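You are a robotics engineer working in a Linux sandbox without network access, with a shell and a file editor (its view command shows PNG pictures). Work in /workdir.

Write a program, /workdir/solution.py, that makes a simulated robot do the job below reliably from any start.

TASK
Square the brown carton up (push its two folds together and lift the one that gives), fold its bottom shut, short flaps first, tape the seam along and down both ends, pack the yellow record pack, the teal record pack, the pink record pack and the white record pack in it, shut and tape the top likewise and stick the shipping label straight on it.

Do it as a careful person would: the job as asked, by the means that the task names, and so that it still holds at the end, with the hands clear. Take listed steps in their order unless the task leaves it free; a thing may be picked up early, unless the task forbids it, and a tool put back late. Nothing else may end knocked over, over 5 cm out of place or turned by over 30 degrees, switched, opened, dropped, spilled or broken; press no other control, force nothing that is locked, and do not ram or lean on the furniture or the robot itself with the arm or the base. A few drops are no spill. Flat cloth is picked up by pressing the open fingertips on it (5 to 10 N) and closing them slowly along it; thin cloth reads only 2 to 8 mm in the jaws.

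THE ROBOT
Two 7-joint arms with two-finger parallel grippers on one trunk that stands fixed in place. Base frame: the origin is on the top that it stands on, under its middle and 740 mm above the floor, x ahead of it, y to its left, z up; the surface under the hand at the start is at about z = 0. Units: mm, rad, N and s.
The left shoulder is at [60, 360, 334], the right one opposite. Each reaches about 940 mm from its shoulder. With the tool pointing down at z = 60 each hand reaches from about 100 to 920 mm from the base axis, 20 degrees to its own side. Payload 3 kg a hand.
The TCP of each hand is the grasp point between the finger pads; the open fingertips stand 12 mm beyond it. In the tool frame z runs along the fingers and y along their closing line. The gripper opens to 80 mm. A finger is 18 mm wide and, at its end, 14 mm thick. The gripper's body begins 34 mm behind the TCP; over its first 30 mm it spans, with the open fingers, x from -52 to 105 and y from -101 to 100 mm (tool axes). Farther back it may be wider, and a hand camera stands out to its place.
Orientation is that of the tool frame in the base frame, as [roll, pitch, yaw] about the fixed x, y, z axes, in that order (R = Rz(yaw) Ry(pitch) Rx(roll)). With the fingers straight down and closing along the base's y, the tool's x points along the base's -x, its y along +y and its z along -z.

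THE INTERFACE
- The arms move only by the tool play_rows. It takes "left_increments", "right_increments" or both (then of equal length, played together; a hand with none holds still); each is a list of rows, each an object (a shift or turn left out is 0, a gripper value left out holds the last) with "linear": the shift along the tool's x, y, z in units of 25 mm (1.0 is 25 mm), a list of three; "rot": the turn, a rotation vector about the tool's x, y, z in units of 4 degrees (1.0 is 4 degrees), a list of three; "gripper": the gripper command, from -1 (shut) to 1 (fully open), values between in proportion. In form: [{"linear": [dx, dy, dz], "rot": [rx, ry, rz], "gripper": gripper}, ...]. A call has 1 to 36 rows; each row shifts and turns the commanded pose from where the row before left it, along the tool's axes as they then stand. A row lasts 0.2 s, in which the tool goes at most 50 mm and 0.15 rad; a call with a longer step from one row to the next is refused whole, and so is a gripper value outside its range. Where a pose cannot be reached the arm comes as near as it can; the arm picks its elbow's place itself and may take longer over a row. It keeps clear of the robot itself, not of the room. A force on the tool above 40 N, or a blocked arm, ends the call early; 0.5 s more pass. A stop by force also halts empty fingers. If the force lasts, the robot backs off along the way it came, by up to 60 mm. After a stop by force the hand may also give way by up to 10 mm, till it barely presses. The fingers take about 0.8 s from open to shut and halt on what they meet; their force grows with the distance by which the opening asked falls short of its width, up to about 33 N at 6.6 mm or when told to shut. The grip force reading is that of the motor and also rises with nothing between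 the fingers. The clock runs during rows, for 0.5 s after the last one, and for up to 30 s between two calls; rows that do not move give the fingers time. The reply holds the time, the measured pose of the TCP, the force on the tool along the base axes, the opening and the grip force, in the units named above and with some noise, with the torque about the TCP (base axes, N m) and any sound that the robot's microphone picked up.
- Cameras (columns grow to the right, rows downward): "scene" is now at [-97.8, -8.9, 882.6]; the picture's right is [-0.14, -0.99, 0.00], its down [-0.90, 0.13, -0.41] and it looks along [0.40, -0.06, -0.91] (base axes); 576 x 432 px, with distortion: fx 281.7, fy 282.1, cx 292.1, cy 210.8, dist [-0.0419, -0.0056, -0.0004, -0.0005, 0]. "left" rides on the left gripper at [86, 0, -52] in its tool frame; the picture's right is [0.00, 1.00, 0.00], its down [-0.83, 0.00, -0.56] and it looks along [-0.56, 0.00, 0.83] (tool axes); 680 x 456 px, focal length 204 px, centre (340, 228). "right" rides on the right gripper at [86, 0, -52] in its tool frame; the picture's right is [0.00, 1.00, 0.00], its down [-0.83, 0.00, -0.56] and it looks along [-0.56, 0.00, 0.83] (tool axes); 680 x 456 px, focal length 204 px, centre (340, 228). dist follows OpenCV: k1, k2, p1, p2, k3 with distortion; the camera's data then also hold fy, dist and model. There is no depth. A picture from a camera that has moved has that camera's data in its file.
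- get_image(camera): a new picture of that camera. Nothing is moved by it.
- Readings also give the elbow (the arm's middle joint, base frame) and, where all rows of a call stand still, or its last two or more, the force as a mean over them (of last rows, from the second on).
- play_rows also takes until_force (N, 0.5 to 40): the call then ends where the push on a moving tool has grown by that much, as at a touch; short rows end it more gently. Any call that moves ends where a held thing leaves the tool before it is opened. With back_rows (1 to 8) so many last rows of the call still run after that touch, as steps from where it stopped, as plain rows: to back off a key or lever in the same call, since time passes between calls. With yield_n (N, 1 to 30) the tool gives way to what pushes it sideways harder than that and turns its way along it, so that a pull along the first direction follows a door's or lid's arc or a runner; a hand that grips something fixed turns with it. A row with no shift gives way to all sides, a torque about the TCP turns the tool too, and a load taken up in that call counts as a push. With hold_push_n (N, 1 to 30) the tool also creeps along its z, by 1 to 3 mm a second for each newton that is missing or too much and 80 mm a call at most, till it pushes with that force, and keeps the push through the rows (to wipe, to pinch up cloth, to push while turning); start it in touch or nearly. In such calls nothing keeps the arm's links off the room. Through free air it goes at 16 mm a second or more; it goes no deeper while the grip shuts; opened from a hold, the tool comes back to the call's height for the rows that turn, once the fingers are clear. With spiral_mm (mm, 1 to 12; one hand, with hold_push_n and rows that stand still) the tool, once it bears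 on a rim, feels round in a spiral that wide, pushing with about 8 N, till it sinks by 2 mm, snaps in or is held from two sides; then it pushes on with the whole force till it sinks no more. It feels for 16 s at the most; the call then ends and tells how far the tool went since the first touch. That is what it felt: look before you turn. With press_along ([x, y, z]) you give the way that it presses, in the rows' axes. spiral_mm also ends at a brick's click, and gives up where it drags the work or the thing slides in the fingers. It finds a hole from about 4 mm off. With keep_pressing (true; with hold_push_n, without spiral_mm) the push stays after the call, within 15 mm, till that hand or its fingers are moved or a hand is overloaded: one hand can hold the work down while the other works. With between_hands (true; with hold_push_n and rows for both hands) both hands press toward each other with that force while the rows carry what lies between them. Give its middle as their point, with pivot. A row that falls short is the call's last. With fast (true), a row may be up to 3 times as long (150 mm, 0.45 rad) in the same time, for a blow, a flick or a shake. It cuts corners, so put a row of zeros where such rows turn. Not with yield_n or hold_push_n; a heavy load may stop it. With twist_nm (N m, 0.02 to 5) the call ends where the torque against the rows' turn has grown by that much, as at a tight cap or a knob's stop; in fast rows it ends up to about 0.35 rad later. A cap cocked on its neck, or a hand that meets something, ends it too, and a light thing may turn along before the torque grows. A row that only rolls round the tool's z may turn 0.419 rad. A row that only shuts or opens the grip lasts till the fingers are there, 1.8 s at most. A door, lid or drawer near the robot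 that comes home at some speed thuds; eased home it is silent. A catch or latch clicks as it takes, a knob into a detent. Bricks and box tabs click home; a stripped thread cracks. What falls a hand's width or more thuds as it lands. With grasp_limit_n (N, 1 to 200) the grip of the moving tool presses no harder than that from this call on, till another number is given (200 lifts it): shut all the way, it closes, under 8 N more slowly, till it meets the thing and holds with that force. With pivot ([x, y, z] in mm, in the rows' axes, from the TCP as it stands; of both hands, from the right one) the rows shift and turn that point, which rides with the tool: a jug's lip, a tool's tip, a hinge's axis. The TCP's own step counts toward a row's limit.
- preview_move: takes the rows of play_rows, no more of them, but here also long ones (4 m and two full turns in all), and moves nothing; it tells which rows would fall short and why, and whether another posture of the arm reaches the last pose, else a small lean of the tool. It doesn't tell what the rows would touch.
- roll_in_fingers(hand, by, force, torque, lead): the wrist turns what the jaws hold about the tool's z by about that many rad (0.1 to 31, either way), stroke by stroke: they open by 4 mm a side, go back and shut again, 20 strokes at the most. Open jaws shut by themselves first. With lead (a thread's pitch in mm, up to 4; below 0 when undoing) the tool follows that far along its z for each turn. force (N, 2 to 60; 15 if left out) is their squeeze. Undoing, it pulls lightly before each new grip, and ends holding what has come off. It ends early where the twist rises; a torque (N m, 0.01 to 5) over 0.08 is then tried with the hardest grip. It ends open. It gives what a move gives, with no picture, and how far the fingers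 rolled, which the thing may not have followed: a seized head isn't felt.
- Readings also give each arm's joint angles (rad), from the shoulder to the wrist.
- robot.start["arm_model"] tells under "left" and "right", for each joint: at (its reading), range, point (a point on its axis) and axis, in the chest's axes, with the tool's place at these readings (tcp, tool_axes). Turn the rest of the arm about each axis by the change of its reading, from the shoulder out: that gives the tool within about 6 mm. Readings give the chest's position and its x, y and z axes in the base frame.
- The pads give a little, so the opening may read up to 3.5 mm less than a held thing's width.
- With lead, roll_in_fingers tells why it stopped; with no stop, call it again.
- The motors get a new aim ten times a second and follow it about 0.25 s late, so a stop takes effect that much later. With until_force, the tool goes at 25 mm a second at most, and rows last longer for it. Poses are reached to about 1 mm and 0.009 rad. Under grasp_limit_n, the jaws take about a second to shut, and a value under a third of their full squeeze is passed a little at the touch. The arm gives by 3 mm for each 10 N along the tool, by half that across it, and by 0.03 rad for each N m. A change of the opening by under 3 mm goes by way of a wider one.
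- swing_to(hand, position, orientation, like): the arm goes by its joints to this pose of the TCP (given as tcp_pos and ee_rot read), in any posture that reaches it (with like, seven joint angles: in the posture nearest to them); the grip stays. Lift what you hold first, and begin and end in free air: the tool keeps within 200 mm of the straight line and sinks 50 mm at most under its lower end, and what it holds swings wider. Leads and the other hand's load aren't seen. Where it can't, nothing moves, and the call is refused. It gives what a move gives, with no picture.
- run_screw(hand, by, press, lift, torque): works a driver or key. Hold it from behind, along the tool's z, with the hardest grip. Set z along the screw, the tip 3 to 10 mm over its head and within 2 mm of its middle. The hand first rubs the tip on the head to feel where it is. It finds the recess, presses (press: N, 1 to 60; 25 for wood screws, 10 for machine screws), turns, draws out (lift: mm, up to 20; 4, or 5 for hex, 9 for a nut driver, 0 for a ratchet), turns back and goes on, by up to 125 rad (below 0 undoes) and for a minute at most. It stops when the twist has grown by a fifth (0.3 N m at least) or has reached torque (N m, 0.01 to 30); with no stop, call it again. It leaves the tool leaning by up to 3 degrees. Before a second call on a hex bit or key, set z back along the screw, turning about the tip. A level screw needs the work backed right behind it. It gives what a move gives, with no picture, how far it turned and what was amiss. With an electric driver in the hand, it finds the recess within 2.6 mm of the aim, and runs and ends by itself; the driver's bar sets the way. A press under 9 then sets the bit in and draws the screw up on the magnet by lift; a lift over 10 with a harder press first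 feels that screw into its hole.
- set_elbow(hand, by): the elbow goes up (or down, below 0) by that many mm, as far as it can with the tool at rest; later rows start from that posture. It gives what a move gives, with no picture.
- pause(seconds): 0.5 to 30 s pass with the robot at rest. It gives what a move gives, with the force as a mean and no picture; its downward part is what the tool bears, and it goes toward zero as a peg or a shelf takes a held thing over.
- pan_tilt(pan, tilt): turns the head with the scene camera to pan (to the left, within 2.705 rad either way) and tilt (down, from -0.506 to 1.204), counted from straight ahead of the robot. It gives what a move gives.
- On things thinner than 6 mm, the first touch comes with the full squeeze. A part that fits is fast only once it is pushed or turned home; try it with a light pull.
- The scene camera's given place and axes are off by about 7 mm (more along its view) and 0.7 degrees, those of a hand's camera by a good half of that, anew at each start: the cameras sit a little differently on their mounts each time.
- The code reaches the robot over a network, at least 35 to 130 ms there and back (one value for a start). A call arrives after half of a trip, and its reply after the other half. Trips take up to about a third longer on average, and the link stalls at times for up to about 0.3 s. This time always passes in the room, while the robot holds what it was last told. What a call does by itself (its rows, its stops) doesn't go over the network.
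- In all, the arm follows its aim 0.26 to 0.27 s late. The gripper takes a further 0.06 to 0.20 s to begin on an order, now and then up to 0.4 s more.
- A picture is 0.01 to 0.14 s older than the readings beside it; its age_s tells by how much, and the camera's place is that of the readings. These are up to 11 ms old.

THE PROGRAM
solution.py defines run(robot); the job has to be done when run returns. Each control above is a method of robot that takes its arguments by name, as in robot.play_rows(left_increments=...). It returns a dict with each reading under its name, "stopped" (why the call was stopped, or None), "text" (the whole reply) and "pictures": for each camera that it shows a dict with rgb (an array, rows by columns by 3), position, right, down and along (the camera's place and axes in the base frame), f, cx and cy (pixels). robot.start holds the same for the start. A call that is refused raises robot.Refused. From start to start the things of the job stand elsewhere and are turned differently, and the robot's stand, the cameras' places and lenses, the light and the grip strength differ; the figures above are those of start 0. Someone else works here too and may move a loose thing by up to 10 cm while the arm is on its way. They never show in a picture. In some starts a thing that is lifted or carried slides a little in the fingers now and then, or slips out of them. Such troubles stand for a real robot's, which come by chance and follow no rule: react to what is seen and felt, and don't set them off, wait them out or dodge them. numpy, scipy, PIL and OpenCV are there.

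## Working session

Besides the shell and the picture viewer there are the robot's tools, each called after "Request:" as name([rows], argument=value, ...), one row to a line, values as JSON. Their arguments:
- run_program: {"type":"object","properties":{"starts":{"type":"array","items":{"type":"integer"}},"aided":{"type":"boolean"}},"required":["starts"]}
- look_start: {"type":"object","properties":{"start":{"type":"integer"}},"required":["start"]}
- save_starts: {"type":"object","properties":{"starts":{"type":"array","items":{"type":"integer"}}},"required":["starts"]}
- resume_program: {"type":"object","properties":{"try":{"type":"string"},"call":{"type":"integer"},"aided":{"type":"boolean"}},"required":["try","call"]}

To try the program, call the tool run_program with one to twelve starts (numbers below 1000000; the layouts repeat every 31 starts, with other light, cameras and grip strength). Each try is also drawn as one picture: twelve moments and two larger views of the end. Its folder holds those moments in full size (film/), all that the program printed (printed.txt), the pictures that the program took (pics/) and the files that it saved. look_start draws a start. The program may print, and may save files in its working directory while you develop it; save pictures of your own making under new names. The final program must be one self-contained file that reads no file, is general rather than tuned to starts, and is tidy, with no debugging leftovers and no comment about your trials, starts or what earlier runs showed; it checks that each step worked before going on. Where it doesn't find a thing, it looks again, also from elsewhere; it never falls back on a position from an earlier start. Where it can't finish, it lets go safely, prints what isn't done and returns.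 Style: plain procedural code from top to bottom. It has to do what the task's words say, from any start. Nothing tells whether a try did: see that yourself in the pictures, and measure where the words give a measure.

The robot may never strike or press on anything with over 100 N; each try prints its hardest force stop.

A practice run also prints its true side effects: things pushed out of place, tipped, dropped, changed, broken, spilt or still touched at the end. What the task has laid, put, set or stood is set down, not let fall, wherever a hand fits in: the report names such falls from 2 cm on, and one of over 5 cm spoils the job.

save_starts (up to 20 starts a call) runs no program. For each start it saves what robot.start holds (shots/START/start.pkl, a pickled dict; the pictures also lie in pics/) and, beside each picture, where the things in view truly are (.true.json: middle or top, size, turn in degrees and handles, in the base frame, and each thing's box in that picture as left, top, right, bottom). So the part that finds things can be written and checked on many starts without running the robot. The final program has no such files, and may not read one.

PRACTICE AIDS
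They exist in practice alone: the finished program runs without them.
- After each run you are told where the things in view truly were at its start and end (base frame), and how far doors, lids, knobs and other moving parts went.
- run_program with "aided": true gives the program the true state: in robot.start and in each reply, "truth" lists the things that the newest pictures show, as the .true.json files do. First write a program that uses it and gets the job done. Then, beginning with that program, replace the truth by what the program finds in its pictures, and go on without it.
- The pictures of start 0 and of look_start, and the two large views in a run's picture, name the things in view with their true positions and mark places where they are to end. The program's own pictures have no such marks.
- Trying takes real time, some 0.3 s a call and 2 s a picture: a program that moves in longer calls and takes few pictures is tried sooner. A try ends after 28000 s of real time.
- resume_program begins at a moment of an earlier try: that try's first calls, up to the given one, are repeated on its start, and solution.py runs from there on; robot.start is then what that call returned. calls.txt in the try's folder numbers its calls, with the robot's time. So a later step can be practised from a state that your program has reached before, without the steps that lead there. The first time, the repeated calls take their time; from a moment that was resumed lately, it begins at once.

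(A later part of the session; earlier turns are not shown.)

```bash
cd /workdir/dev; cat lib1.py lib2.py
```

```text
import json, pickle
import numpy as np
import cv2
from scipy.spatial.transform import Rotation as Rot
np.set_printoptions(precision=1, suppress=True, linewidth=200)
L, R = 'left', 'right'
X, Y, Z = np.eye(3)
S = {}
def log(*a):
    with open('log.txt', 'a') as f: print(*a, file=f)
def unit(v):
    v = np.asarray(v, float); return v / np.linalg.norm(v)
def rot(axis, deg): return Rot.from_rotvec(unit(axis) * np.radians(deg)).as_matrix()
def Rz(a): return rot(Z, a)
def Ry(a): return rot(Y, a)
def Rx(a): return rot(X, a)
def sin(a): return np.sin(np.radians(a))
def cos(a): return np.cos(np.radians(a))
def vec(*a): return np.array(a, float)
DOWN = np.diag([-1., 1., -1.])
def frame(z, x):
    z = unit(z); x = np.asarray(x, float); x = unit(x - z * (x @ z))
    return np.column_stack([x, np.cross(z, x), z])
def measured(h):
    r = S['r']
    return np.array(r[h + '_tcp_pos'], float), Rot.from_euler('xyz', r[h + '_ee_rot']).as_matrix()
def init(robot):
    S['robot'] = robot; S['n'] = 0; S['r'] = robot.start; S['truth'] = {'leaflet': dict(centre=[540,-180,133], yaw=-90), 'shipping label': dict(centre=[324,-470,75], yaw=-90)}
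    if 'time_s' not in robot.start: note(robot.pause(seconds=0.5))
    S['aim'] = {h: measured(h) for h in (L, R)}
    keep(robot.start)
def keep(r):
    S['fresh'] = {t['name']: t for t in r.get('truth', [])}
    S['truth'].update(S['fresh'])
def note(r):
    S['r'] = r; S['n'] += 1; keep(r)
    for n in ('brown carton', 'leaflet', 'label feeder'):
        t = S['fresh'].get(n)
        if t and np.abs(vec(*t['centre']) - S.setdefault('was ' + n, t['centre'])).max() > (5 if 'carton' in n else 1.5): S['was ' + n] = t['centre']; log('  #%d moved' % S['n'], n, np.array(t['centre'], int), t['yaw'])
    return r
def aim(h): return S['aim'][h]
def force(h): return np.array(S['r'].get(h + '_mean force', S['r'][h + '_ft_force']))
def width(h): return S['r'][h + '_width']
def joints(h): return np.array(S['r'][h + '_joint angles'])
def state():
    out = []
    for n, t in sorted(S['fresh'].items()):
        if 'gun' in n and S.get('gun'): out.append('%s %s y%d t%d' % (n.split()[-1], np.array(t['centre'], int), t['yaw'], t['tilt']))
        elif 'carton' in n and 'now' in t and abs(t['now'] - S.get('was ' + n, 0)) > 1.5: S['was ' + n] = t['now']; out.append('%s=%.0f' % (''.join(w[0] for w in n.split()[2:]).replace('tf','T').replace('bf','B'), t['now'] + 0.))
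    return ' '.join(out)
def show(tag='', hands=(L, R), q=False):
    r = S['r']
    log('#%d %s t=%.0f' % (S['n'], tag, r['time_s']), state())
    out = []
    for h in hands:
        p, Q = measured(h)
        out.append(' %s %s e%s F%s w%.0f' % (h[0], p.round().astype(int), p - aim(h)[0], force(h), width(h)) + (' q ' + ' '.join('%.2f' % a for a in joints(h)) if q else ''))
    if out: log('   ', ' '.join(' '.join(out).split()).replace('[ ', '['))
def interp(a, b, n):
    (p0, R0), (p1, R1) = a, b
    rv = Rot.from_matrix(R0.T @ R1).as_rotvec()
    return [(p0 + (np.asarray(p1) - p0) * k / n, R0 @ Rot.from_rotvec(rv * k / n).as_matrix()) for k in range(1, n + 1)]
def steps(a, b, v, w):
    return max(1, int(np.ceil(max(np.linalg.norm(np.asarray(b[0]) - a[0]) / v, Rot.from_matrix(a[1].T @ b[1]).magnitude() / w) - 1e-6)))
def to_rows(start, path, grip=None):
    rows = []; p0, R0 = start
    for p, Q in path:
        row = {'linear': (R0.T @ (p - p0) / 25).tolist(), 'rot': (np.degrees(Rot.from_matrix(R0.T @ Q).as_rotvec()) / 4).tolist()}
        if grip is not None: row['gripper'] = grip / 40 - 1
        rows.append(row); p0, R0 = p, Q
    return rows
def play(ways, grips={}, v=45, w=0.14, rest=0, **kw):
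    """ways: {hand: [(p, R), ...]}"""
    paths = {h: [aim(h)] for h in ways}
    for k in range(len(next(iter(ways.values())))):
        n = max(steps(paths[h][-1], ways[h][k], v, w) for h in ways)
        for h in ways: paths[h] += interp(paths[h][-1], ways[h][k], n)
    for h in ways: paths[h] += [paths[h][-1]] * rest
    N = len(paths[h])
    for i in range(1, N, 36):
        args = {h + '_increments': to_rows(aim(h), paths[h][i:i + 36], grips.get(h)) for h in ways}
        r = note(S['robot'].play_rows(**args, **kw))
        extra = [k for k in r if k not in KNOWN and 'allow' not in k and not k.startswith('stopped')]
        if extra: log('  #%d' % S['n'], {k: r[k] for k in extra})
        for h in ways: S['aim'][h] = paths[h][min(i + 35, N - 1)]
        if r['stopped']:
            for h in (L, R):
                if h not in ways: S['aim'][h] = measured(h)
            if "row's line" in r['stopped']:
                for h in ways:
                    fine = [f for a, b in zip(paths[h][i - 1:i + 35], paths[h][i:i + 36]) for f in interp(a, b, steps(a, b, .2, .01))]
                    S['aim'][h] = fine[np.argmin(np.linalg.norm(np.array([f[0] for f in fine]) - measured(h)[0], axis=1))]
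            else:
                log('  #%d STOP' % S['n'], r['stopped'])
                for h in ways: S['aim'][h] = measured(h)
                if S.get('strict', True): show('stop', q=True); snap(); raise RuntimeError('stop')
            return False
        if any('out of reach' in k for k in r):
            for h in ways: S['aim'][h] = measured(h)
            show('SHORT', q=True); snap()
            raise RuntimeError('short')
        if 'hold_push_n' in kw or 'yield_n' in kw:
            for h in ways: S['aim'][h] = (measured(h)[0], aim(h)[1])
    return True
KNOWN = ['stops so far', 'stopped', 'text', 'time_s', 'chest position', 'chest axes', 'head pan, tilt', 'truth', 'pictures'] + [h + k for h in (L, R) for k in ('_tcp_pos', '_ee_rot', '_ft_force', '_wrist_torque', '_width', '_grasp_force', '_joint angles', '_elbow', '_mean force')]
def go(h, p=None, Q=None, grip=None, **kw):
    a = aim(h)
    return play({h: [(a[0] if p is None else np.asarray(p, float), a[1] if Q is None else Q)]}, {h: grip}, **kw)
def shift(h, d, **kw): return go(h, aim(h)[0] + np.asarray(d, float), **kw)
def swing(h, p, Q, like=None):
    kw = {} if like is None else {'like': [float(a) for a in like]}
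    r = note(S['robot'].swing_to(hand=h, position=[float(a) for a in p], orientation=Rot.from_matrix(Q).as_euler('xyz').tolist(), **kw))
    S['aim'][h] = (np.asarray(p, float), Q)
    if r['stopped']: log('  swing STOP', r['stopped']); S['aim'][h] = measured(h)
def pause(s): note(S['robot'].pause(seconds=s))
def look(c):
    S['n'] += 1
    r = S['robot'].get_image(camera=c); keep(r)
    return r['pictures'][c]
def cam_pose(eye, target, up):
    al = unit(np.asarray(target, float) - eye); dn = -np.asarray(up, float); dn = unit(dn - al * (dn @ al))
    x = -0.826 * dn - 0.563 * al; z = -0.563 * dn + 0.826 * al
    Q = frame(z, x)
    return np.asarray(eye, float) - Q @ np.array([86, 0, -52.]), Q
def true_flat():
    t = S['truth']['brown carton inside']; u = Rz(t['yaw']) @ X; v = np.cross(Z, u)
    return vec(*t['top'][:2], 0) + 96.5 * v - 105 * u, u, v
def snap(*cams):
    for c in cams or (L, R, 'scene'): look(c)
def settle(*hands):
    want = {h: [aim(h)] for h in hands}
    for h in hands: S['aim'][h] = measured(h)
    play(want)
def run(robot):
    init(robot)
    try: main(robot)
    except RuntimeError as e: log('ABORT', e)
    except Exception:
        import traceback; log(traceback.format_exc()[-900:])
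LO = np.array([-2.862,-1.728,-2.862,0.105,-2.862,-0.576,-3.648]); HI = np.array([2.862,1.728,2.862,3.037,2.862,3.124,2.077])
SH = {L: vec(60,360,334), R: vec(60,-360,334)}; SG = {L: -1, R: 1}
def rz(a):
    a=np.asarray(a,float);c,s=np.cos(a),np.sin(a);o=np.zeros_like(a);return np.stack([c,-s,o,s,c,o,o,o,o+1],-1).reshape(a.shape+(3,3))
def ry(a):
    a=np.asarray(a,float);c,s=np.cos(a),np.sin(a);o=np.zeros_like(a);return np.stack([c,o,s,o,o+1,o,-s,o,c],-1).reshape(a.shape+(3,3))
def chain(h, q):
    """origins (...,7,3) and axes (...,7,3,3) of the seven links; the last is the tool"""
    q = np.asarray(q, float); M = []; m = np.eye(3)
    for k in range(7):
        m = m @ (ry(q[..., k]) if k % 2 else rz(SG[h] * q[..., k])); M.append(m)
    E = SH[h] + M[2] @ vec(82.5, 0, 316); W = E + M[3] @ vec(-82.5, 0, 384); s = SH[h] + 0 * E
    return np.stack([s, s, s, E, W, W, W + M[5] @ vec(-88, 0, 207)], -2), np.stack(M, -3)
def wrap(a): return (a+np.pi)%(2*np.pi)-np.pi
def ik(h,p,Q,n=115,margin=0.):
    g=SG[h]; q7=np.linspace(LO[6],HI[6],n); R6=Q@rz(-g*q7); W=p-R6@vec(-88,0,207)
    d=np.einsum('nji,nj->ni',R6,SH[h]-W); D2=(d**2).sum(1); l1=np.hypot(82.5,316); l2=np.hypot(82.5,384)
    out=[]
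    with np.errstate(invalid='ignore'):
        q4=np.arccos((D2-l1*l1-l2*l2)/(2*l1*l2))+np.arctan2(82.5,316)+np.arctan2(82.5,384)
        d4=vec(82.5,0,-384)-ry(-q4)@vec(82.5,0,316)
        for s in (1,-1):
            q6=wrap(-np.arctan2(d[:,0],d[:,2])+s*np.arccos(d4[:,2]/np.hypot(d[:,0],d[:,2]))-1.3)+1.3
            e=np.einsum('nij,nj->ni',ry(q6),d); q5=wrap(np.arctan2(0,d4[:,0])-np.arctan2(e[:,1],e[:,0]))
            R3=R6@ry(-q6)@rz(-q5)@ry(-q4)
            for t in (1,-1):
                q2=t*np.arccos(np.clip(R3[:,2,2],-1,1)); q1=np.arctan2(t*R3[:,1,2],t*R3[:,0,2]); q3=np.arctan2(t*R3[:,2,1],-t*R3[:,2,0])
                out.append(np.stack([g*q1,q2,g*q3,q4,g*q5,q6,q7],1))
    q=np.vstack(out); return q[((q>=LO+margin)&(q<=HI-margin)).all(1)]
def follow(h, q, p, Q):
    for _ in range(3):
        O, M = chain(h, q)
        axes = np.where(np.arange(7)[:, None] % 2, M[..., 1], SG[h] * M[..., 2])
        J = np.concatenate([np.cross(axes, O[:, 6:] - O) / 1000, axes], -1)
        e = np.hstack([(p - O[:, 6]) / 1000, np.cross(M[:, 6], Q, axis=-2).sum(-1) / 2])
        q = q + (J @ np.linalg.solve(J.swapaxes(1, 2) @ J + 1e-5 * np.eye(6), e[..., None]))[..., 0]
    return q
def seg(link, a, b, r, n): return [(link, *p, r) for p in np.linspace(a, b, n)]
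def body(w=80):
    s = seg(6, (0, w/2+7, 3), (0, w/2+16, -30), 9, 3) + seg(6, (0, -w/2-7, 3), (0, -w/2-16, -30), 9, 3)
    s += seg(6, (0,-82,-54), (0,82,-54), 21, 7) + seg(6, (0,-80,-90), (0,80,-90), 22, 5) + [(6,0,0,-85,32), (6,-36,0,-65,21), (6,93,0,-66,20), (6,60,0,-87,8), (6,-45,45,-138,24)]
    s += seg(6, (0,0,-135), (0,0,-255), 46, 4)
    s += seg(4, (0,-5,0), (0,75,0), 50, 3) + seg(4, (0,85,-50), (0,60,-160), 32, 3) + seg(4, (0,0,-200), (0,0,-310), 56, 3)
    s += seg(3, (0,-55,0), (0,55,0), 58, 3) + seg(2, (0,0,250), (0,0,90), 58, 3) + seg(0, (0,-65,0), (0,65,0), 60, 3) + seg(0, (0,0,-100), (0,0,-300), 62, 4)
    return np.array(s)
NF, NH, NW = 6, 27, 30
def balls(h, q, w=80):
    O, M = chain(h, q); b = body(w); k = b[:, 0].astype(int)
    return O[..., k, :] + (M[..., k, :, :] @ b[:, 1:4, None])[..., 0], b[:, 4]
def box(c, size, Q=np.eye(3), name='', col=(120,160,200)): return dict(c=np.array(c,float), h=np.array(size,float)/2, Q=Q, name=name, col=col)
def gap(c, r, b):
    d = np.abs((c - b['c']) @ b['Q']) - b['h']
    return np.linalg.norm(np.maximum(d, 0), axis=-1) + np.minimum(d.max(-1), 0) - r
def apart(c, r, c2, r2): return (np.linalg.norm(c[..., :, None, :] - c2[..., None, :, :], axis=-1) - r[:, None] - r2).min((-1, -2))
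def dense(way):
    out = [way[0]]
    for b in way[1:]: out += interp(out[-1], b, steps(out[-1], b, 25, .12))
    return out
def trace(h, q, way):
    out = [np.atleast_2d(q)]
    for p, Q in dense(way)[1:]: out.append(follow(h, out[-1], p, Q))
    return np.array(out)
POST = [box((0, 0, 450), (50, 50, 900), name='post', col=(60,60,60)), box((0, 0, 25), (110, 110, 50), name='foot', col=(60,60,60)), box((0, 0, 75), (190, 46, 30), name='bracket', col=(60,60,60))]
W = {}
def room(skip=()):
    return POST + [box((300,-150,-20),(900,1600,40),name='table',col=(200,220,230))] + [dict(b, name=n) for n, b in W.items() if n not in skip]
def rate(h, T, boxes=(), mate=None):
    lim = np.minimum(T - LO, HI - T).min((0, 2)); c, r = balls(h, T)
    lim = np.where(np.abs(np.diff(T, axis=0, prepend=T[:1])).max((0, 2)) < .5, lim, -1)
    env = np.min([gap(c[..., k:-4, :], r[k:-4], b).min((0, 2)) for k, some in ((NH, room()), (NW + 3, boxes)) for b in some], 0)
    own = apart(c[..., :NW, :], r[:NW], c[..., -10:, :], r[-10:]).min(0)
    c2, r2 = balls(other(h), np.zeros(7) if mate is None else mate); k = -4 if mate is None else NF
    env = np.minimum(env, apart(c[..., NH:-4, :], r[NH:-4], c2[k:], r2[k:]).min(0))
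    inward = (SG[h] * (chain(h, T)[0][..., 3, 1] - SH[h][1])).max(0)
    hand = min((gap(c[:, np.argmax(lim), NF:NH], r[NF:NH], b).min(), b['name']) for b in room())
    S['rated'] = hand, lim, env, own, inward
    return np.exp(-hand[0] / 3) + np.exp(-np.maximum(lim, -1) / .04) + np.exp(-env / 12) + np.exp(-own / 12) + np.exp((.55 - T[..., 3].min(0).clip(0)) / .08) + (np.maximum(inward - 60, 0) / 400) ** 2
def choose(h, way, boxes=(), near=None, say=True, mate=None):
    qs = ik(h, *way[0], n=230, margin=.02); keep = []
    for q in qs:
        if all(np.abs(q - k).max() > .12 for k in keep): keep.append(q)
    if not keep: return np.inf, None
    T = trace(h, np.array(keep), way)
    cost = rate(h, T, boxes, mate) + .03 * np.linalg.norm(T[0] - vec(0, 0, 0, 2.3, 0, 1.2, -.8), axis=1) + .02 * np.linalg.norm(T[0] - joints(h), axis=1)
    k = np.argmin(cost); hand, lim, env, own, inward = S['rated']
    if say: log('   choose', h, 'cost %.2f' % cost[k], 'hand %.0f %s' % hand, 'lim %.2f env %.0f own %.0f in %.0f' % (lim[k], env[k], own[k], inward[k]), ' '.join('%.1f' % a for a in T[0, k]), '->', ' '.join('%.1f' % a for a in T[-1, k]))
    return cost[k], T[:, k]
def other(h): return L if h == R else R
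def clearance(h, q, boxes):
    c, r = balls(h, q); c2, r2 = balls(other(h), joints(other(h)))
    base = c[..., -10:, :], r[-10:]; tool = c[..., :NW, :], r[:NW]; c, r = c[..., :-7, :], r[:-7]
    load = S.get('load', {}).get(h)
    if load is not None:
        O, M = chain(h, q); p = O[..., 6:, :] + load[:, :3] @ M[..., 6, :, :].swapaxes(-1, -2)
        c, r = np.concatenate([c, p], -2), np.r_[r, load[:, 3]]; tool = np.concatenate([tool[0], p], -2), np.r_[tool[1], load[:, 3]]
    return np.min([gap(c, r, b).min(-1) for b in boxes] + [apart(c, r, c2, r2) - 30, apart(*tool, *base) - 15, 100 * q[..., 3] - 40], 0)
def route(h, goal, boxes, seed=0):
    start = joints(h); ends = clearance(h, np.array([start, goal]), boxes); rng = np.random.default_rng(seed)
    def reach(a, b):
        """The postures from a toward b that are clear, and whether b is among them."""
        q = np.linspace(a, b, int(np.abs(b - a).max() / .07) + 2)
        need = np.minimum(35, np.minimum(ends[0] - 3 + 25 * np.linalg.norm(q - start, axis=1), ends[1] - 3 + 25 * np.linalg.norm(q - goal, axis=1)))
        for k in range(0, len(q), 12):
            bad = clearance(h, q[k:k + 12], boxes) < need[k:k + 12]
            if bad.any(): return q[:k + np.argmax(bad)], False
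        return q, True
    if reach(start, goal)[1]: return [start, goal]
    def tightened(path):
        for share in (1, .5, .3):
            for k in range(1, len(path) - 1):
                for pull in np.eye(7):
                    q = path[k] + share * pull * ((path[k - 1] + path[k + 1]) / 2 - path[k])
                    if reach(q, path[k - 1])[1] and reach(q, path[k + 1])[1]: path[k] = q
        return shortened(path)
    def shortened(path):
        short = [start]
        while len(path) > 1:
            path = path[next(i for i in range(len(path) - 1, 0, -1) if i == 1 or reach(path[0], path[i])[1]):]; short.append(path[0])
        return short
    trees = [[[start]], [[goal]]]; found = []
    def grow(tree, q):
        path = min(tree, key=lambda p: np.sum((p[-1] - q) ** 2)); qs, there = reach(path[-1], q)
        tree += [path + [k] for k in (qs if there else qs[:-2])[:0:-8][::-1]]
        return there
    for k in range(500):
        a, b = trees[k % 2], trees[1 - k % 2]
        grow(a, np.clip(start + (goal - start) * rng.uniform() + rng.normal(0, min(.3 + k / 60, 1.1), 7), LO + .2, HI - .2))
        if grow(b, a[-1][-1]):
            found.append(shortened(trees[0][-1] + trees[1][-1][-2::-1])); trees = [[[start]], [[goal]]]
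        if found and k + 10 * len(found) > 50: break
    if not found: raise RuntimeError('no route %s' % ends)
    return tightened(min(found, key=lambda p: np.linalg.norm(np.diff(p, axis=0), axis=1).sum()))
def legs(h, a, b):
    p = chain(h, np.linspace(a, b, 20))[0][:, 6]
    if np.linalg.norm(p - np.linspace(p[0], p[-1], 20), axis=1).max() < 160 and p[:, 2].min() > min(p[0, 2], p[-1, 2]) - 35: return [b]
    return legs(h, a, (a + b) / 2) + legs(h, (a + b) / 2, b)
def tool(h, q):
    O, M = chain(h, q)
    return O[..., 6, :], M[..., 6, :, :]
def swing_q(h, q, depth=0):
    try: swing(h, *tool(h, q), q)
    except S['robot'].Refused as e:
        log('   refused', e, np.round(joints(h), 2).tolist(), np.round(q, 2).tolist())
        return depth < 2 and swing_q(h, (joints(h) + q) / 2, depth + 1) and swing_q(h, q, depth + 1)
    if np.abs(joints(h) - q).max() > .15: log('   swing missed', np.round(q, 2).tolist(), np.round(joints(h) - q, 2).tolist())
    return np.abs(joints(h) - q).max() < .25
def travel(h, goal, boxes=()):
    for attempt in range(6):
        path = route(h, goal, room() + list(boxes), attempt)
        qs = [q for a, b in zip(path, path[1:]) for q in legs(h, a, b)]
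        if len(qs) > 2: log('   route', len(path), len(qs))
        if all(swing_q(h, q) for q in qs): return
    raise RuntimeError('cannot travel')
def best(h, ways, boxes=(), near=None, mate=None):
    cost, T, way = min(((*choose(h, way, boxes, near, mate=mate), way) for way in ways), key=lambda o: o[0])
    if cost > 3: raise RuntimeError('no posture')
    return way, T
def hop(h, *ways, boxes=(), near=None, mate=None):
    way, T = best(h, ways, boxes, near, mate)
    travel(h, T[0], boxes)
    return way
def postures(h, pose):
    keep = []
    for q in ik(h, *pose, n=230, margin=.02):
        if all(np.abs(q - k).max() > .12 for k in keep): keep.append(q)
    return np.array(keep)
def in_step(ways):
    out = {h: ways[h][:1] for h in ways}
    for k in range(1, len(ways[L])):
        n = max(steps(out[h][-1], ways[h][k], 24, .11) for h in ways)
        for h in ways: out[h] += interp(out[h][-1], ways[h][k], n)
    return out
def script(*moves):
    """Ways of equal length for both hands; a hand that a move leaves out holds still."""
    ways = {L: [], R: []}
    for m in moves:
        n = len(next(iter(m.values())))
        for h in ways: ways[h] += m[h] if h in m else ways[h][-1:] * n
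    return ways
def pair(ways, boxes=(), fixed=()):
    ways = in_step(ways); T, cost, B = {}, {}, {}
    for h in (L, R):
        qs = joints(h)[None] if h in fixed else postures(h, ways[h][0])
        if not len(qs): return np.inf, None
        T[h] = trace(h, qs, ways[h]); cost[h] = rate(h, T[h], boxes) + .03 * np.linalg.norm(T[h][0] - vec(0, 0, 0, 2.3, 0, 1.2, -.8), axis=1)
        k = np.argsort(cost[h])[:max(4, (cost[h] < cost[h].min() + .3).sum())]; k = k[::len(k) // 20 + 1]; T[h], cost[h] = T[h][:, k], cost[h][k]; B[h] = balls(h, T[h][::2])
    gaps = np.array([apart(B[L][0][:, k, None, NF:], B[L][1][NF:], B[R][0][:, :, NF:], B[R][1][NF:]).min(0) for k in range(len(cost[L]))])
    total = cost[L][:, None] + cost[R] + np.exp(-gaps / 10); a, b = np.unravel_index(np.argmin(total), total.shape)
    log('   pair cost %.2f (%.2f %.2f) gap %.0f' % (total[a, b], cost[L][a], cost[R][b], gaps[a, b]), T[L][0, a], T[R][0, b])
    return total[a, b], {L: T[L][:, a], R: T[R][:, b]}
def hop_both(ways, boxes=(), order=(L, R)):
    cost, T = pair(ways, boxes)
    if cost > 3: raise RuntimeError('no postures')
    if clearance(order[0], T[order[0]][0], room()) < 10: order = order[::-1]
    for h in order: travel(h, T[h][0], boxes)
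    return T
```

```bash
cd /workdir/dev; cat world.py gun.py s1.py s2.py
```

```text
PACKS = ('yellow', 'teal', 'pink', 'white')
def from_truth():
    for n, t in S['truth'].items():
        if 'centre' not in t or 'yaw' not in t: continue
        Q = Rz(t['yaw']); c = vec(*t['centre'])
        if 'record pack' in n: W[n.split()[0]] = box(c, (184, 32, 184), Q)
        if n == 'shipping label' and 'feeder' not in W: W['feeder'] = box(c + Q @ vec(0, 26, -37.5), (120, 118, 75), Q)
        if n == 'red tape gun' and t['tilt'] < 5: W['gun'] = box(c, (306, 126, 58), Q)
        if n == 'leaflet':
            W['leaflet'] = box(c, (420, 6, 320), Q @ Rx(-35)); W['wall'] = box(c + Q @ vec(0, 150, 300), (2000, 100, 1500), Q, col=None)
            S['corner'], S['room'] = c + Q @ vec(-210, -96.5, -c[2]), Rz(t['yaw'] + 90)
def see_pack(h, name):
    look(h); from_truth(); return W[name]
def see_flat(c):
    look(c)
    if S.get('fake') == 2: A, u = flat_goal(); return A, u, np.cross(Z, u)
    return true_flat()
def see_lying(c):
    look(c)
    if 'fake' in S: A, u = flat_goal(); return A + 114 * u + 94 * Z, Rz(azimuth(u))
    t = S['truth']['brown carton']; Q = Rz(t['yaw']); th = 180 - S['truth']['brown carton back wall']['now']
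    return vec(*t['centre'][:2], 94) + 90 * cos(th) * Q[:, 0], Q
def see_upright(c):
    look(c); T = S['truth']
    if 'fake' in S: return work_spot()[0] + S.get('rim', 297) * Z, -Y
    t = T['brown carton']; u = Rz(t['yaw']) @ X; u = u * np.sign(-u[1]); up = t['centre'][2] > 150
    return vec(*t['centre'][:2], 297 if up else 208) + (91.5 if up else -91.5) * np.cross(Z, u), u
LAM = 33
GP = vec(-42, -17, 7); GQ = frame(vec(sin(LAM), 0, -cos(LAM)), X); ROLLER = vec(141, -51, 0)
def gunhand(rp, G): return rp + G @ (GP - ROLLER), G @ GQ
def use(s, phi):
    u = -Z * cos(phi) - s * sin(phi); v = -s * cos(phi) + Z * sin(phi)
    return np.column_stack([u, v, np.cross(u, v)])
GUNLOAD = np.array([[*GQ.T @ (vec(*p) - GP), r] for *p, r in [(138,-48,15,20), (138,-48,-15,20), (105,-30,0,32), (-90,-17,0,20), (-140,-17,0,20)] + [(36 + 26 * cos(a), 9 + 26 * sin(a), 0, 33) for a in range(0, 360, 60)]])
def down(x): return frame(-Z, x)
def azimuth(d): return np.degrees(np.arctan2(d[1], d[0]))
def turn(a): return (a + 180) % 360 - 180
def pack_grip(b):
    x = b['Q'][:, 0]
    return vec(*b['c'][:2], 172), down(x * np.sign(x @ (SH[R] - b['c'])))
def free_spot(name):
    """A place on the right of the table where a pack can stand out of the way."""
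    face = np.array([(u, 0, 40) for u in np.linspace(-80, 80, 9)]); best = None
    for yaw in (90, 60, 120, 0):
        Q = S['room'] @ Rz(yaw)
        c = S['corner'] + np.array([(x, y, 0) for x in range(-200, 100, 4) for y in range(-780, -600, 10)]) @ S['room'].T
        pts = c[:, None] + face @ Q.T
        ok = np.all([gap(pts, 16, b).min(1) > (27 if b['name'] in PACKS else 15) for b in room((name,)) if b['name'] != 'table'], 0)
        ok &= (gap(c, 125, W['wall']) > 0) & (np.linalg.norm((c - SH[R])[:, :2], axis=1) > 360)
        if ok.any(): return box(c[ok][np.argmax(c[ok] @ vec(1, -1.5, 0))] + 92 * Z, (184, 32, 184), Q)
    raise RuntimeError('no free spot')
PACKLOAD = np.array([(x, 0, z, 24) for x in (-74, -25, 25, 74) for z in (10, 60, 110, 154)])
def lifted(p): return vec(max(p[0], 290), p[1], 392)
def take_pack(name, onward):
    p, Q = pack_grip(W[name])
    hop(R, [(p + 110 * Z, Q), (p, Q), (p + 20 * Z, Q), (lifted(p), Q), onward], mate=joints(L))
    p, Q = pack_grip(see_pack(R, name))
    go(R, p + 45 * Z, Q, grip=46, rest=1); go(R, p, v=20)
    go(R, grip=0); show('grip ' + name, (R,))
    del W[name]; S['truth'].pop(name + ' record pack'); S['load'] = {R: PACKLOAD}
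    play({R: [(p + 20 * Z, Q), (lifted(p), Q), onward]}); show('lift', (R,), True)
def smoothest(h, ways):
    costs = [rate(h, trace(h, joints(h), [aim(h)] + way), mate=joints(other(h)))[0] for way in ways]
    return min(costs), ways[np.argmin(costs)]
def park(name):
    goal = free_spot(name); take_pack(name, (vec(400, -120, 400), down(Rz(-120) @ X))); p, Q = pack_grip(goal)
    spin = turn(azimuth(Q[:, 0]) + 120) % 180
    ways = [[(vec(430, -480, 400), Rz(a / 2) @ aim(R)[1]), (p + 220 * Z, Rz(a) @ aim(R)[1]), (p + 6 * Z, Rz(a) @ aim(R)[1])] for a in (spin - 180, spin)]
    if smoothest(R, ways)[0] > .2: note(S['robot'].set_elbow(hand=R, by=400))
    cost, way = smoothest(R, ways); log('   cost %.2f' % cost)
    play({R: way}); show('over', (R,), True)
    shift(R, -12 * Z, v=1.5, until_force=4); show('down', (R,))
    go(R, grip=44); S['load'] = {}; shift(R, 70 * Z); W[name] = goal
REST = {L: vec(-1.4, -.1, 0, 2.1, 0, 1.15, -.6), R: vec(-.9, -.5, 0, 2.2, 0, 1.4, -.6)}
def clear_table():
    from_truth()
    travel(L, REST[L])
    hop(R, [cam_pose(vec(330, -640, 400), vec(230, -620, 0), -X)]); look(R); from_truth()
    for name in sorted(PACKS, key=lambda n: -W[n]['c'][0]): park(name)
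def drag_ways(A, u, goal, u2):
    spin = turn(azimuth(u2) - azimuth(u)); v2 = np.cross(Z, u2); mid, end = A + 195 * u, goal + 195 * u2
    half = 197 * (cos(spin) + abs(sin(spin)))
    def before(p, half): return p + v2 * min(0, (S['corner'] - p) @ v2 - half - 5)
    first = before(mid - (half - 150) * u2, half); second = before(end, 197)
    steps = [(mid, 0), (first, 0), ((2 * first + second) / 3, spin / 2), ((first + 2 * second) / 3, spin), (second, spin), (end, spin)]
    way = []
    for p, a in steps:
        p = p + Rz(a) @ (-110 * u + 80 * np.cross(Z, u)); Q = rot(Rz(a) @ u, -np.clip((450 - p[0]) / 3.5, 0, 40)) @ down(Rz(a - 90) @ u)
        way.append((p + 12 * Z - Q @ vec(-9, 0, 12), Q))
    return [[(way[0][0] + 80 * Z, way[0][1])] + way]
def flat_goal():
    u = -S['room'][:, 1]; v = S['room'][:, 0]; A = S['corner'] - 465 * u
    return A + v * (355 - A[0]) / v[0], u
def drag():
    A, u, v = see_flat('scene')
    way = hop(L, *drag_ways(A, u, *flat_goal()), mate=joints(R))
    go(L, way[1][0] + 10 * Z, grip=80); shift(L, -20 * Z, v=1.5, until_force=3); show('touch', (L,))
    z = aim(L)[0][2] - 3.5
    go(L, vec(*way[1][0][:2], z), rest=2); show('press', (L,))
    for p, Q in way[2:]:
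        go(L, vec(*p[:2], z), Q, v=25, w=.05); show('drag', (L,))
    shift(L, 100 * Z); log(see_flat(L), flat_goal())
EDGE = vec(-9, 0, 11.5)
def both(poses): return {h: [p[h] for p in poses] for h in (L, R)}
def at_folds(B, u, alpha, beta, push, rise=0):
    """Hand poses with a fingertip edge in each fold, the front wall raised by alpha and the right wall by beta about their crease B."""
    spare = max(0, 1 - (alpha + beta) / 90); out = {}
    for h, side, long, low, up, lean in ((L, -u, 210, alpha, beta, 8), (R, u, 180, beta, alpha, 12)):
        lean = min(up + lean * spare, 45, 24 + 1.6 * low)
        Q = frame(-Z * cos(lean) - side * sin(lean), side)
        tip = B + long * (cos(low) * side + sin(low) * Z) - push * side + (rise - .7) * Z
        out[h] = tip - Q @ EDGE, Q
    return out
def opening(theta): return np.interp(theta, (12, 40, 134), (0, 18, 62)), theta - np.interp(theta, (12, 40, 134), (0, 18, 62))
def pinch(u): return (force(R) - force(L)) @ u / 2
def close_in(u, d, **kw): return play({L: [(aim(L)[0] + d * u, aim(L)[1])], R: [(aim(R)[0] - d * u, aim(R)[1])]}, **kw)
def square():
    A, u, v = see_flat('scene'); B = A + 210 * u + 20 * v + 4 * Z
    bend = [(*opening(t), np.interp(t, (10, 35, 90, 134), (7, 2.5, 1.5, -2))) for t in (2, 4, 7, 10, 13, 17, 22, 28, 35, 45, 55, 65, 78, 90, 102, 114, 125, 134)]
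    bend += [(52, 66, -1), (40, 64, 0), (28, 66, 0), (17, 72, 0), (7, 78, 0)]
    plan = both([at_folds(B, u, 0, 2, -12, 60), at_folds(B, u, 0, 2, -12)] + [at_folds(B, u, *k) for k in bend])
    for h in (L, R): hop(h, plan[h])
    play(both([at_folds(B, u, 0, 2, -12, 12)]), {L: 0, R: 0}); settle(L, R)
    want = at_folds(B, u, 0, 2, -9); play(both([want]), v=4, rest=2); show('down')
    close_in(u, 22, until_force=5, v=1.5); show('touch')
    bias = {h: (aim(h)[0] - at_folds(B, u, 0, 2, 0)[h][0]) @ u * u + (aim(h)[0] - measured(h)[0]) * Z for h in (L, R)}; log(bias)
    def shifted(*k): return {h: (p + bias[h], Q) for h, (p, Q) in at_folds(B, u, *k).items()}
    play(both([shifted(0, 2, -2), shifted(0, 2, 7)]), v=2, rest=2); show('push'); log([measured(h)[0] + measured(h)[1] @ EDGE for h in (L, R)])
    for a, b in ((1, 4), (4, 7), (7, 10), (10, 14), (14, 18), (18, 21), (21, 23)):
        play(both([shifted(*k) for k in bend[a:b]]), v=4 if a < 5 else 10, w=.05, rest=2); show(bend[b - 1])
        if b in (4, 14, 18, 23): look('scene')
    play({L: [(aim(L)[0] - 12 * u - 8 * Z, aim(L)[1])], R: [(aim(R)[0] + 15 * u + 5 * Z, aim(R)[1])]}, v=3); show('off')
    play({L: [(aim(L)[0] - 70 * u + 60 * Z, aim(L)[1])], R: [(aim(R)[0] + 60 * u + 20 * Z, aim(R)[1])]}, {L: 80, R: 80}); show('away')
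def at_walls(c, u, roll, lean, half):
    """Hand poses with the open fingertips on the two end walls, the cameras rolled about u from straight up."""
    x = rot(u, roll) @ Z
    return {h: touching(c + half * SG[h] * u, SG[h] * u, frame(-SG[h] * u * cos(lean) - x * sin(lean), x)) for h in (L, R)}
def roll_spot():
    spot = S['corner'] + S['room'] @ vec(0, 135, 0)
    return vec(370, spot[1], 0), -S['room'][:, 1]
def work_spot(): return vec(min(310, S['corner'][0] - 112), 50, 0), -Y
def stand_up():
    c, Q = see_lying('scene'); u = Q[:, 0]; spot, w = roll_spot(); goal, end = work_spot()
    way = [(c, u, 40, 0), (c + 12 * Z, u, 40, 0)] + [(spot + (197 * sin(a) + 94 * cos(a) + 12) * Z, w, 40 - a, 0) for a in range(0, 91, 15)]
    way += [(vec(goal[0], spot[1], 209), end, -50, 24), (goal + 209 * Z, end, -50, 24), (goal + 197 * Z, end, -50, 24)]
    plan = both([at_walls(c + 40 * Z, u, 40, 0, 160), at_walls(*way[0], 128)] + [at_walls(*k, 109) for k in way] + [at_walls(*way[-1], 150)])
    cost, T = pair(plan)
    for h in (L, R): travel(h, T[h][0], [box(c, (230, 394, 188), Q)])
    play(both([at_walls(*way[0], 128)]), rest=1); show('near')
    half = 106
    play(both([at_walls(*way[0], half)]), v=3, rest=2); show('pinch')
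    play(both([at_walls(*k, half) for k in way[1:9]]), v=25, w=.1, rest=2); show('rolled')
    play(both([at_walls(*k, half) for k in way[9:-1]]), v=25, w=.06, rest=2); show('moved', q=True)
    play(both([at_walls(*way[-1], half)]), v=3, rest=2); show('down')
    play(both([at_walls(*way[-1], 150)]), v=8); show('open')
```

```bash
cd /workdir/dev; cat s3.py s4.py s5.py s6.py r25.py e1.py off.py
```

```text
def touching(point, normal, Q, opening=0):
    """Pose in which the fingertips, centred on point, just touch the plane through it."""
    return point - 12 * Q[:, 2] + normal * (9 * abs(normal @ Q[:, 0]) + (opening / 2 + 14) * abs(normal @ Q[:, 1])), Q
def leaning(out, lean, camera): return frame(-Z * cos(lean) - out * sin(lean), camera)
def carton(rim, u, flaps=92, wide=190): return box(vec(*rim[:2], (rim[2] + flaps) / 2), (220, wide, rim[2] + flaps), Rz(azimuth(u)), 'carton')
def on_flap(hinge, out, angle, radius, off):
    normal = out * cos(angle) + Z * sin(angle)
    return hinge + radius * (Z * cos(angle) - out * sin(angle)) + (2 + off) * normal, normal
def at_short(rim, u, angle, radius=50, off=0):
    far = np.cross(Z, u)
    return {h: touching(*on_flap(rim + 107 * out - 12 * far - 4 * Z, out, angle, radius, off), Rz(33 * SG[h]) @ leaning(out, 43, -far)) for h, out in ((L, -u), (R, u))}
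def on_shorts(rim, u, height):
    far = np.cross(Z, u)
    return touching(rim - 68 * far + (height - 2) * Z, Z, leaning(far, 17, -far), 80)
def from_right(u, angle=0): return Rz(25 + min(angle, 0) * .6) @ leaning(u, 60 - min(angle, 0) / 8, u)
def at_far(rim, u, angle, off=0, up=0):
    far = np.cross(Z, u)
    return touching(*on_flap(rim + 91.5 * far + 80 * u + up * Z, far, angle, 77 - abs(angle) / 7, off), from_right(u, angle))
def backing(rim, u, off=0, up=0):
    far = np.cross(Z, u)
    return touching(rim + (93.5 + off) * far + 70 * u + (up - 20) * Z, far, from_right(u))
def at_near(rim, u, angle, off=0, up=0):
    near = np.cross(u, Z); Q = leaning(near, max(angle, 0) / 6, near); hinge = rim + 91.5 * near + (-20 if packed(rim) else 48) * u
    point = on_flap(hinge, near, angle, 72, off)[0] if angle >= 0 else on_flap(hinge, near, angle, 92, 0)[0] - 20 * Z + off * near
    return point + up * Z - Q @ vec(-9, 0, 12), Q
def across(rim, u, angle, off=0, up=0):
    """The left hand's fingers on either side of the seam, one of them on the near flap at this angle."""
    near = np.cross(u, Z); out = Rz(45) @ near; Q = leaning(out, 25, out)
    return on_flap(rim + 91.5 * near - 38 * u, near, angle, 60, off)[0] + up * Z - Q @ vec(9 * np.interp(angle, (50, 70), (-1, 1)), 40, 12), Q
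def beside(rim, u, height):
    near = np.cross(u, Z)
    return touching(rim + 80 * near + (2 + height) * Z, Z, leaning(near, 16, near))
def packed(rim): return bool(rim[2] < 250)
def shutting(rim, u):
    first, last = (-70, 94) if packed(rim) else (0, 100)
    return dict(
        ready=both([at_short(rim, u, 0, 60, 60), at_short(rim, u, 0, 59, 8)]),
        short=both([at_short(rim, u, a, 59 - a / 12) for a in np.linspace(0, last, 11)]),
        leave=both([at_short(rim, u, a, 59 - a / 12) for a in (85, 70, 55)] + [at_short(rim, u, 20, 90, 45)]),
        over={L: [on_shorts(rim - 100 * u, u, 125), on_shorts(rim, u, 125), on_shorts(rim, u, 55)],
              R: [at_far(rim + 70 * u, u, 0, -30, 50), at_far(rim + 60 * u, u, first, 25), at_far(rim, u, first, 25)]},
        hold={L: [on_shorts(rim, u, -2)]},
        far={R: [at_far(rim, u, a) for a in (*range(first, 91, 10), 93)]},
        spring={R: [at_far(rim, u, a) for a in (70, 50, 30)]},
        out={L: [on_shorts(rim, u, 125), at_near(rim, u, first, 15, 40 - first)], R: [backing(rim, u, 15, 60), backing(rim, u, 15)]},
        behind={L: [at_near(rim, u, first, 12)], R: [backing(rim, u)]},
        near={L: [at_near(rim, u, a) for a in (*range(first, 91, 10), 90)]},
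        turn={L: [at_near(rim, u, a) for a in (70, 50, 30)] + [at_near(rim, u, 30, 0, 40), across(rim, u, 25, 10, 50)], R: [backing(rim, u)] * 3 + [backing(rim, u, 15), backing(rim, u, 15, 60)]},
        again={R: [at_far(rim + 9 * u, u, a) for a in (25, 50, 70, 90, 94)]},
        both={L: [across(rim, u, a) for a in (25, 50, 70, 90)] + [across(rim, u, 90, -4)]},
        away={R: [at_far(rim + 9 * u, u, 90, 4), at_far(rim + 40 * u, u, 90, 20), at_far(rim + 80 * u + 30 * np.cross(Z, u), u, 90, 70)]})
def shut():
    rim, u = see_upright('scene'); moves = shutting(rim, u)
    hop_both(script(*moves.values(), {L: [across(rim, u, 90, 12), beside(rim, u, 12), beside(rim, u, 0)]}), [carton(rim, u)] + packed(rim) * [carton(rim, u, 38, 356)])
    for name in moves:
        if name in ('over', 'behind', 'again'): rim, u = see_upright('scene')
        move = shutting(rim, u)[name]
        play(move, {L: 0, R: 0} if name == 'ready' else {L: 80} if name == 'over' else {}, v=25 if name in ('ready', 'leave', 'over', 'out', 'turn', 'away') else 8, rest=12 if name in ('short', 'far', 'near') else 1); show(name, list(move))
def gun_rest():
    b = W['gun']; return b['c'] + b['Q'] @ ROLLER, b['Q']
def take_gun():
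    p, G = gun_rest(); S['gun rest'] = p, G; S['gun box'] = W.pop('gun')
    way = hop(R, [gunhand(p + k * Z, G) for k in (70, 0, 100)], mate=joints(L)); go(R, grip=50); settle(R)
    go(R, *way[1], v=15); go(R, grip=0); show('gun', (R,), True)
    go(R, *way[2], v=25); S['load'] = {R: GUNLOAD}
def return_gun():
    p, G = S['gun rest']
    way = hop(R, [gunhand(p + k * Z, G) for k in (90, 0, 70)], mate=joints(L)); settle(R)
    go(R, *gunhand(p + 8 * Z, G), v=15); shift(R, -12 * Z, v=1, until_force=2.5); show('gun down', (R,))
    go(R, grip=50); go(R, *way[2], v=20); S['load'] = {}; W['gun'] = S['gun box']
def on_seam(rim, s, along, height, phi): return gunhand(rim + along * s + (height + 2) * Z, use(s, phi))
def tq(h=R): return np.array(S['r'][h + '_wrist_torque']) * 1000
def gun_box():
    p, Q = measured(R); G = Q @ GQ.T
    return box(p - G @ GP, (306, 126, 58), G)
def passing(rim, u, along):
    far = np.cross(Z, u)
    return gunhand(rim + along * u + 135 * far + 55 * Z, rot(u, 21) @ use(u, 10))
def tape_start(rim, u):
    lead = [passing(rim, u, 230), passing(rim, u, -60), on_seam(rim + 40 * np.cross(Z, u), u, -130, 40, 5), on_seam(rim, u, -155, 0, 3), on_seam(rim, u, -150, -60, 2)]
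    stroke = [on_seam(rim, u, *k) for k in ((-118, -60, 2), (-118, 10, 2), (-88, 10, 0))]
    onward = [on_seam(rim, u, *k) for k in ((70, 10, 51), (121, 10, 51), (121, -62, 51), (121, -62, 41), (170, 0, 45))]
    T = trace(R, postures(R, lead[0]), lead + stroke + onward); n = len(dense(lead + stroke))
    cost = rate(R, T) + rate(R, T[:n], mate=joints(L)); k = np.argmin(cost); log('   stroke', cost[k], S['rated'][2][k], T[0, k])
    travel(R, T[0, k], [carton(rim, u, 2)]); play({R: lead[1:]}, v=30); show('lead')
    def at(*k, v=4): go(R, *on_seam(rim, u, *k), v=v, rest=2); show(k)
    at(-122, -60, 2); at(-110, -60, 2, v=2); at(-110, -3, 2)
    play({R: [on_seam(rim, u, *k, 2) for k in ((-110, 5), (-107, 10), (-97, 10))]}, v=3, rest=2); show('corner')
    at(-88, 9, 0)
def tape_along(rim, u):
    def at(*ks, v=4): play({R: [on_seam(rim, u, *k) for k in ks]}, v=v, rest=2); show(ks[-1])
    play({L: [across(rim, u, 90, 12), beside(rim, u, 12)]}, v=10); show('free'); go(L, *beside(rim, u, -4), v=3, rest=2); show('held')
    at((-20, 8, 22), v=10); at((70, 7, 51), (105, 7, 51), v=10)
    at((113, 7, 51), (122, 5, 51), (126, -2, 51), (124, -10, 51), (116, -12, 51), (116, -62, 51)); at((116, -62, 41), v=3)
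    at((135, -60, 45), (170, 0, 45), v=15)
def tape():
    rim, u = see_upright('scene'); log(rim, azimuth(u))
    W['carton'] = carton(rim, u, 2); take_gun(); del W['carton']; S['gun'] = 1
    tape_start(rim, u); tape_along(rim, u)
    go(L, *beside(rim - 60 * u, u, 70))
    W['carton'] = carton(rim, u, 2); travel(L, REST[L]); snap('scene'); return_gun(); del W['carton']; S['gun'] = 0
def turn_over():
    rim, u = see_upright('scene'); c = rim - 123 * Z; spot, w = roll_spot(); goal, end = work_spot()
    way = [(c, u, 90, -15), (c + 15 * Z, u, 90, -15), (vec(c[0], spot[1], 220), w, 90, -15)] + [(spot + 220 * Z, w, a, 0) for a in range(90, -91, -30)]
    way += [(vec(goal[0], spot[1], 160), end, -90, 15), (goal + 137 * Z, end, -90, 15), (goal + 125 * Z, end, -90, 15)]
    plan = both([at_walls(*way[0], 170), at_walls(*way[0], 128)] + [at_walls(*k, 109) for k in way] + [at_walls(*way[-1], 150)])
    hop_both(plan, [carton(rim, u, 2)]); snap(L, R)
    play(both([at_walls(*way[0], 128)]), {L: 80, R: 80}, rest=1); show('near')
    half = 106
    play(both([at_walls(*way[0], half)]), v=3, rest=2); show('pinch')
    play(both([at_walls(*k, half) for k in way[1:-1]]), v=25, w=.1, rest=2); show('rolled', q=True)
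    play(both([at_walls(*way[-1], half)]), v=3, rest=2); show('down')
    play(both([at_walls(*way[-1], 150)]), v=8); show('open')
def at_long(rim, u, angle, off=0, up=0):
    """Hand poses with the shut fingertips on the inside of the long flaps, these being bent outward by angle."""
    sides = {L: np.cross(u, Z), R: np.cross(Z, u)}
    return {h: touching(*on_flap(rim + 91.5 * out - 20 * u + up * Z, -out, angle, 74 - angle / 10, off), leaning(out, max(6 - angle / 10, -3), out)) for h, out in sides.items()}
def splay():
    rim, u = see_upright('scene')
    way = [at_long(rim, u, 0, 10, 60), at_long(rim, u, 0, 10)] + [at_long(rim, u, a) for a in range(0, 131, 10)]
    hop_both(both(way), [carton(rim, u)])
    play(both(way[:1]), {L: 0, R: 0}, rest=4); play(both(way[1:2]), v=10); show('in')
    for a, b in ((2, 6), (6, 9), (9, 11), (11, 13), (13, 14), (14, 15), (15, 16)):
        play(both(way[a:b]), v=6, rest=2); show(b)
        if max(force(L)[2], force(R)[2]) > 12: break
    snap('scene')
    play(both(way[b - 2:b - 7:-1]), v=8); play({h: [(aim(h)[0] + 90 * Z, aim(h)[1])] for h in (L, R)}); show('up'); snap()
def holding(foot, P):
    """Hand pose for a pack whose bottom is centred on foot; the camera is on the side of P's x."""
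    return foot + P @ vec(-6, 0, 177), P @ Ry(-5) @ down(X)
def in_slot(rim, u, side, slot, lean, up=0, inward=0):
    far = np.cross(Z, u)
    return holding(vec(*rim[:2], 8 + 16 * abs(sin(lean)) + up) + (slot - inward * np.sign(lean)) * far - 4 * side * u, rot(u, lean) @ Rz(azimuth(side * u)))
def stowing(b, rim, u, slot, lean):
    ways = []
    for side in (1,):
        for flip in (0, 180):
            P = Rz(flip) @ b['Q']; foot = vec(*b['c'][:2], 0); end = [in_slot(rim, u, side, slot, lean, *k) for k in ((315, 12), (25, 12), (8, 0))]
            for spin in (turn(azimuth(side * u) - azimuth(P[:, 0])) % 360 - k for k in (0, 360)):
                if -100 < spin < 280:
                    ways.append([holding(foot + k * Z, P) for k in (100, 0, 215)] + [holding(vec(430, -450, 240), Rz(spin / 3) @ P), holding(vec(380, -200, 315), Rz(spin * 2 / 3) @ P)] + end)
    return ways
def stow(name, slot, lean):
    rim, u = see_upright('scene'); opened = box(vec(*rim[:2], 150), (220, 350, 300), Rz(azimuth(u)))
    ways = stowing(W[name], rim, u, slot, lean); way, T = best(R, ways, mate=joints(L)); k = [w is way for w in ways].index(True)
    travel(R, T[0], [opened])
    b = see_pack(R, name); b['Q'] = b['Q'] @ Rz(0 if b['Q'][:, 0] @ ways[0][0][1][:, 0] > 0 else 180)
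    way = stowing(b, rim, u, slot, lean)[k]
    go(R, way[1][0] + 40 * Z, way[1][1], grip=46, rest=1); go(R, *way[1], v=20); go(R, grip=0); show('grip ' + name, (R,))
    del W[name]; S['truth'].pop(name + ' record pack', 0); S['load'] = {R: PACKLOAD}
    play({R: way[2:6]}); show('over', (R,), True)
    play({R: way[6:]}, v=18); show('in', (R,))
    shift(R, -14 * Z, v=1.5, until_force=4); show('down', (R,))
    go(R, grip=39, rest=2); show('open', (R,)); S['load'] = {}
    shift(R, -45 * aim(R)[1][:, 2], v=8); shift(R, 110 * Z); look(R)
def pack():
    rim, u = see_upright('scene'); travel(L, REST[L], [box(vec(*rim[:2], 150), (220, 350, 300), Rz(azimuth(u)))])
    for name, slot in zip(PACKS, ((71, 8), (36, 6.5), (-71, -8), (-17.5, 0))):
        stow(name, *slot)
        for n in PACKS[:PACKS.index(name) + 1]: log(S['truth'].pop(n + ' record pack', None))
def resume25(n, packs=True):
    S['n'] += n
    look('scene'); from_truth()
    for n, (x, y, a) in dict(white=(512,-750,90), pink=(452,-750,90), teal=(392,-750,90), yellow=(513,-609,0)).items(): W[n] = box((x, y, 92), (184, 32, 184), Rz(a))
    W['gun'] = box((158, -598, 29), (306, 126, 58), Rz(-2))
    if not packs:
        for n in PACKS: W.pop(n)
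def main(robot):
    from_truth(); c = vec(*S['truth']['shipping label']['centre']); log(S['truth']['shipping label'], S['truth']['label feeder'])
    hop(R, [cam_pose(c + vec(0, 0, 190), c, -X)]); look(R)
    hop(R, [cam_pose(c + vec(-10, -170, 35), c, -Z)]); look(R)
    hop(L, [cam_pose(c + vec(-90, 150, 40), c, -Z)], mate=joints(R)); look(L)
    hop(L, [cam_pose(vec(340, -300, 170), vec(480, -300, 55), Z)], mate=joints(R)); look(L)
import json, sys
sys.path.insert(0, "/workdir/dev")
for f in ['lib1', 'lib2', 'world', 'gun'] + ['s%d' % k for k in range(1, 9)]:
    try: exec(open('/workdir/dev/%s.py' % f).read())
    except FileNotFoundError: pass
log = print
from model import draw as _draw
def load(s):
    S['truth'] = {t['name']: t for c in ['scene','left','right'] for t in json.load(open(f'/workdir/shots/{s%31}/pics/000_{c}.true.json'))['things']}
    W.clear(); from_truth(); W['gun'] = box(S['corner'] + S['room'] @ vec(-293, -608, 29), (306, 126, 58), S['room'])
def nopacks():
    for n in PACKS: W.pop(n, None)
def views(items, out='/tmp/m.png', vs=((0, 90), (20, 25), (180, 15)), sc=.42):
    rows = []
    for qs, boxes in items:
        sp = [np.column_stack(balls(h, q)) for h, q in qs.items()]
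        rows.append(np.hstack([_draw(sp, [b for b in boxes if b['name'] != 'post'], az, el, c=(250, -50, 250), sc=sc, size=(500, 380)) for az, el in vs]))
    cv2.imwrite(out, np.vstack(rows))
exec(open('/workdir/dev/fake.py').read())
GUNS={0:(154,-582,10),1:(142,-627,-3),2:(222,-617,6),3:(198,-688,13),4:(216,-628,12),5:(165,-617,-7),6:(148,-583,-19),7:(108,-598,-2),8:(167,-594,7),9:(142,-557,-1),10:(163,-579,14),11:(175,-669,0),25:(158,-598,-2)}
_load=load
def load(s):
    _load(s)
    if s in GUNS: W['gun']=box((*GUNS[s][:2],29),(306,126,58),Rz(GUNS[s][2]))
```

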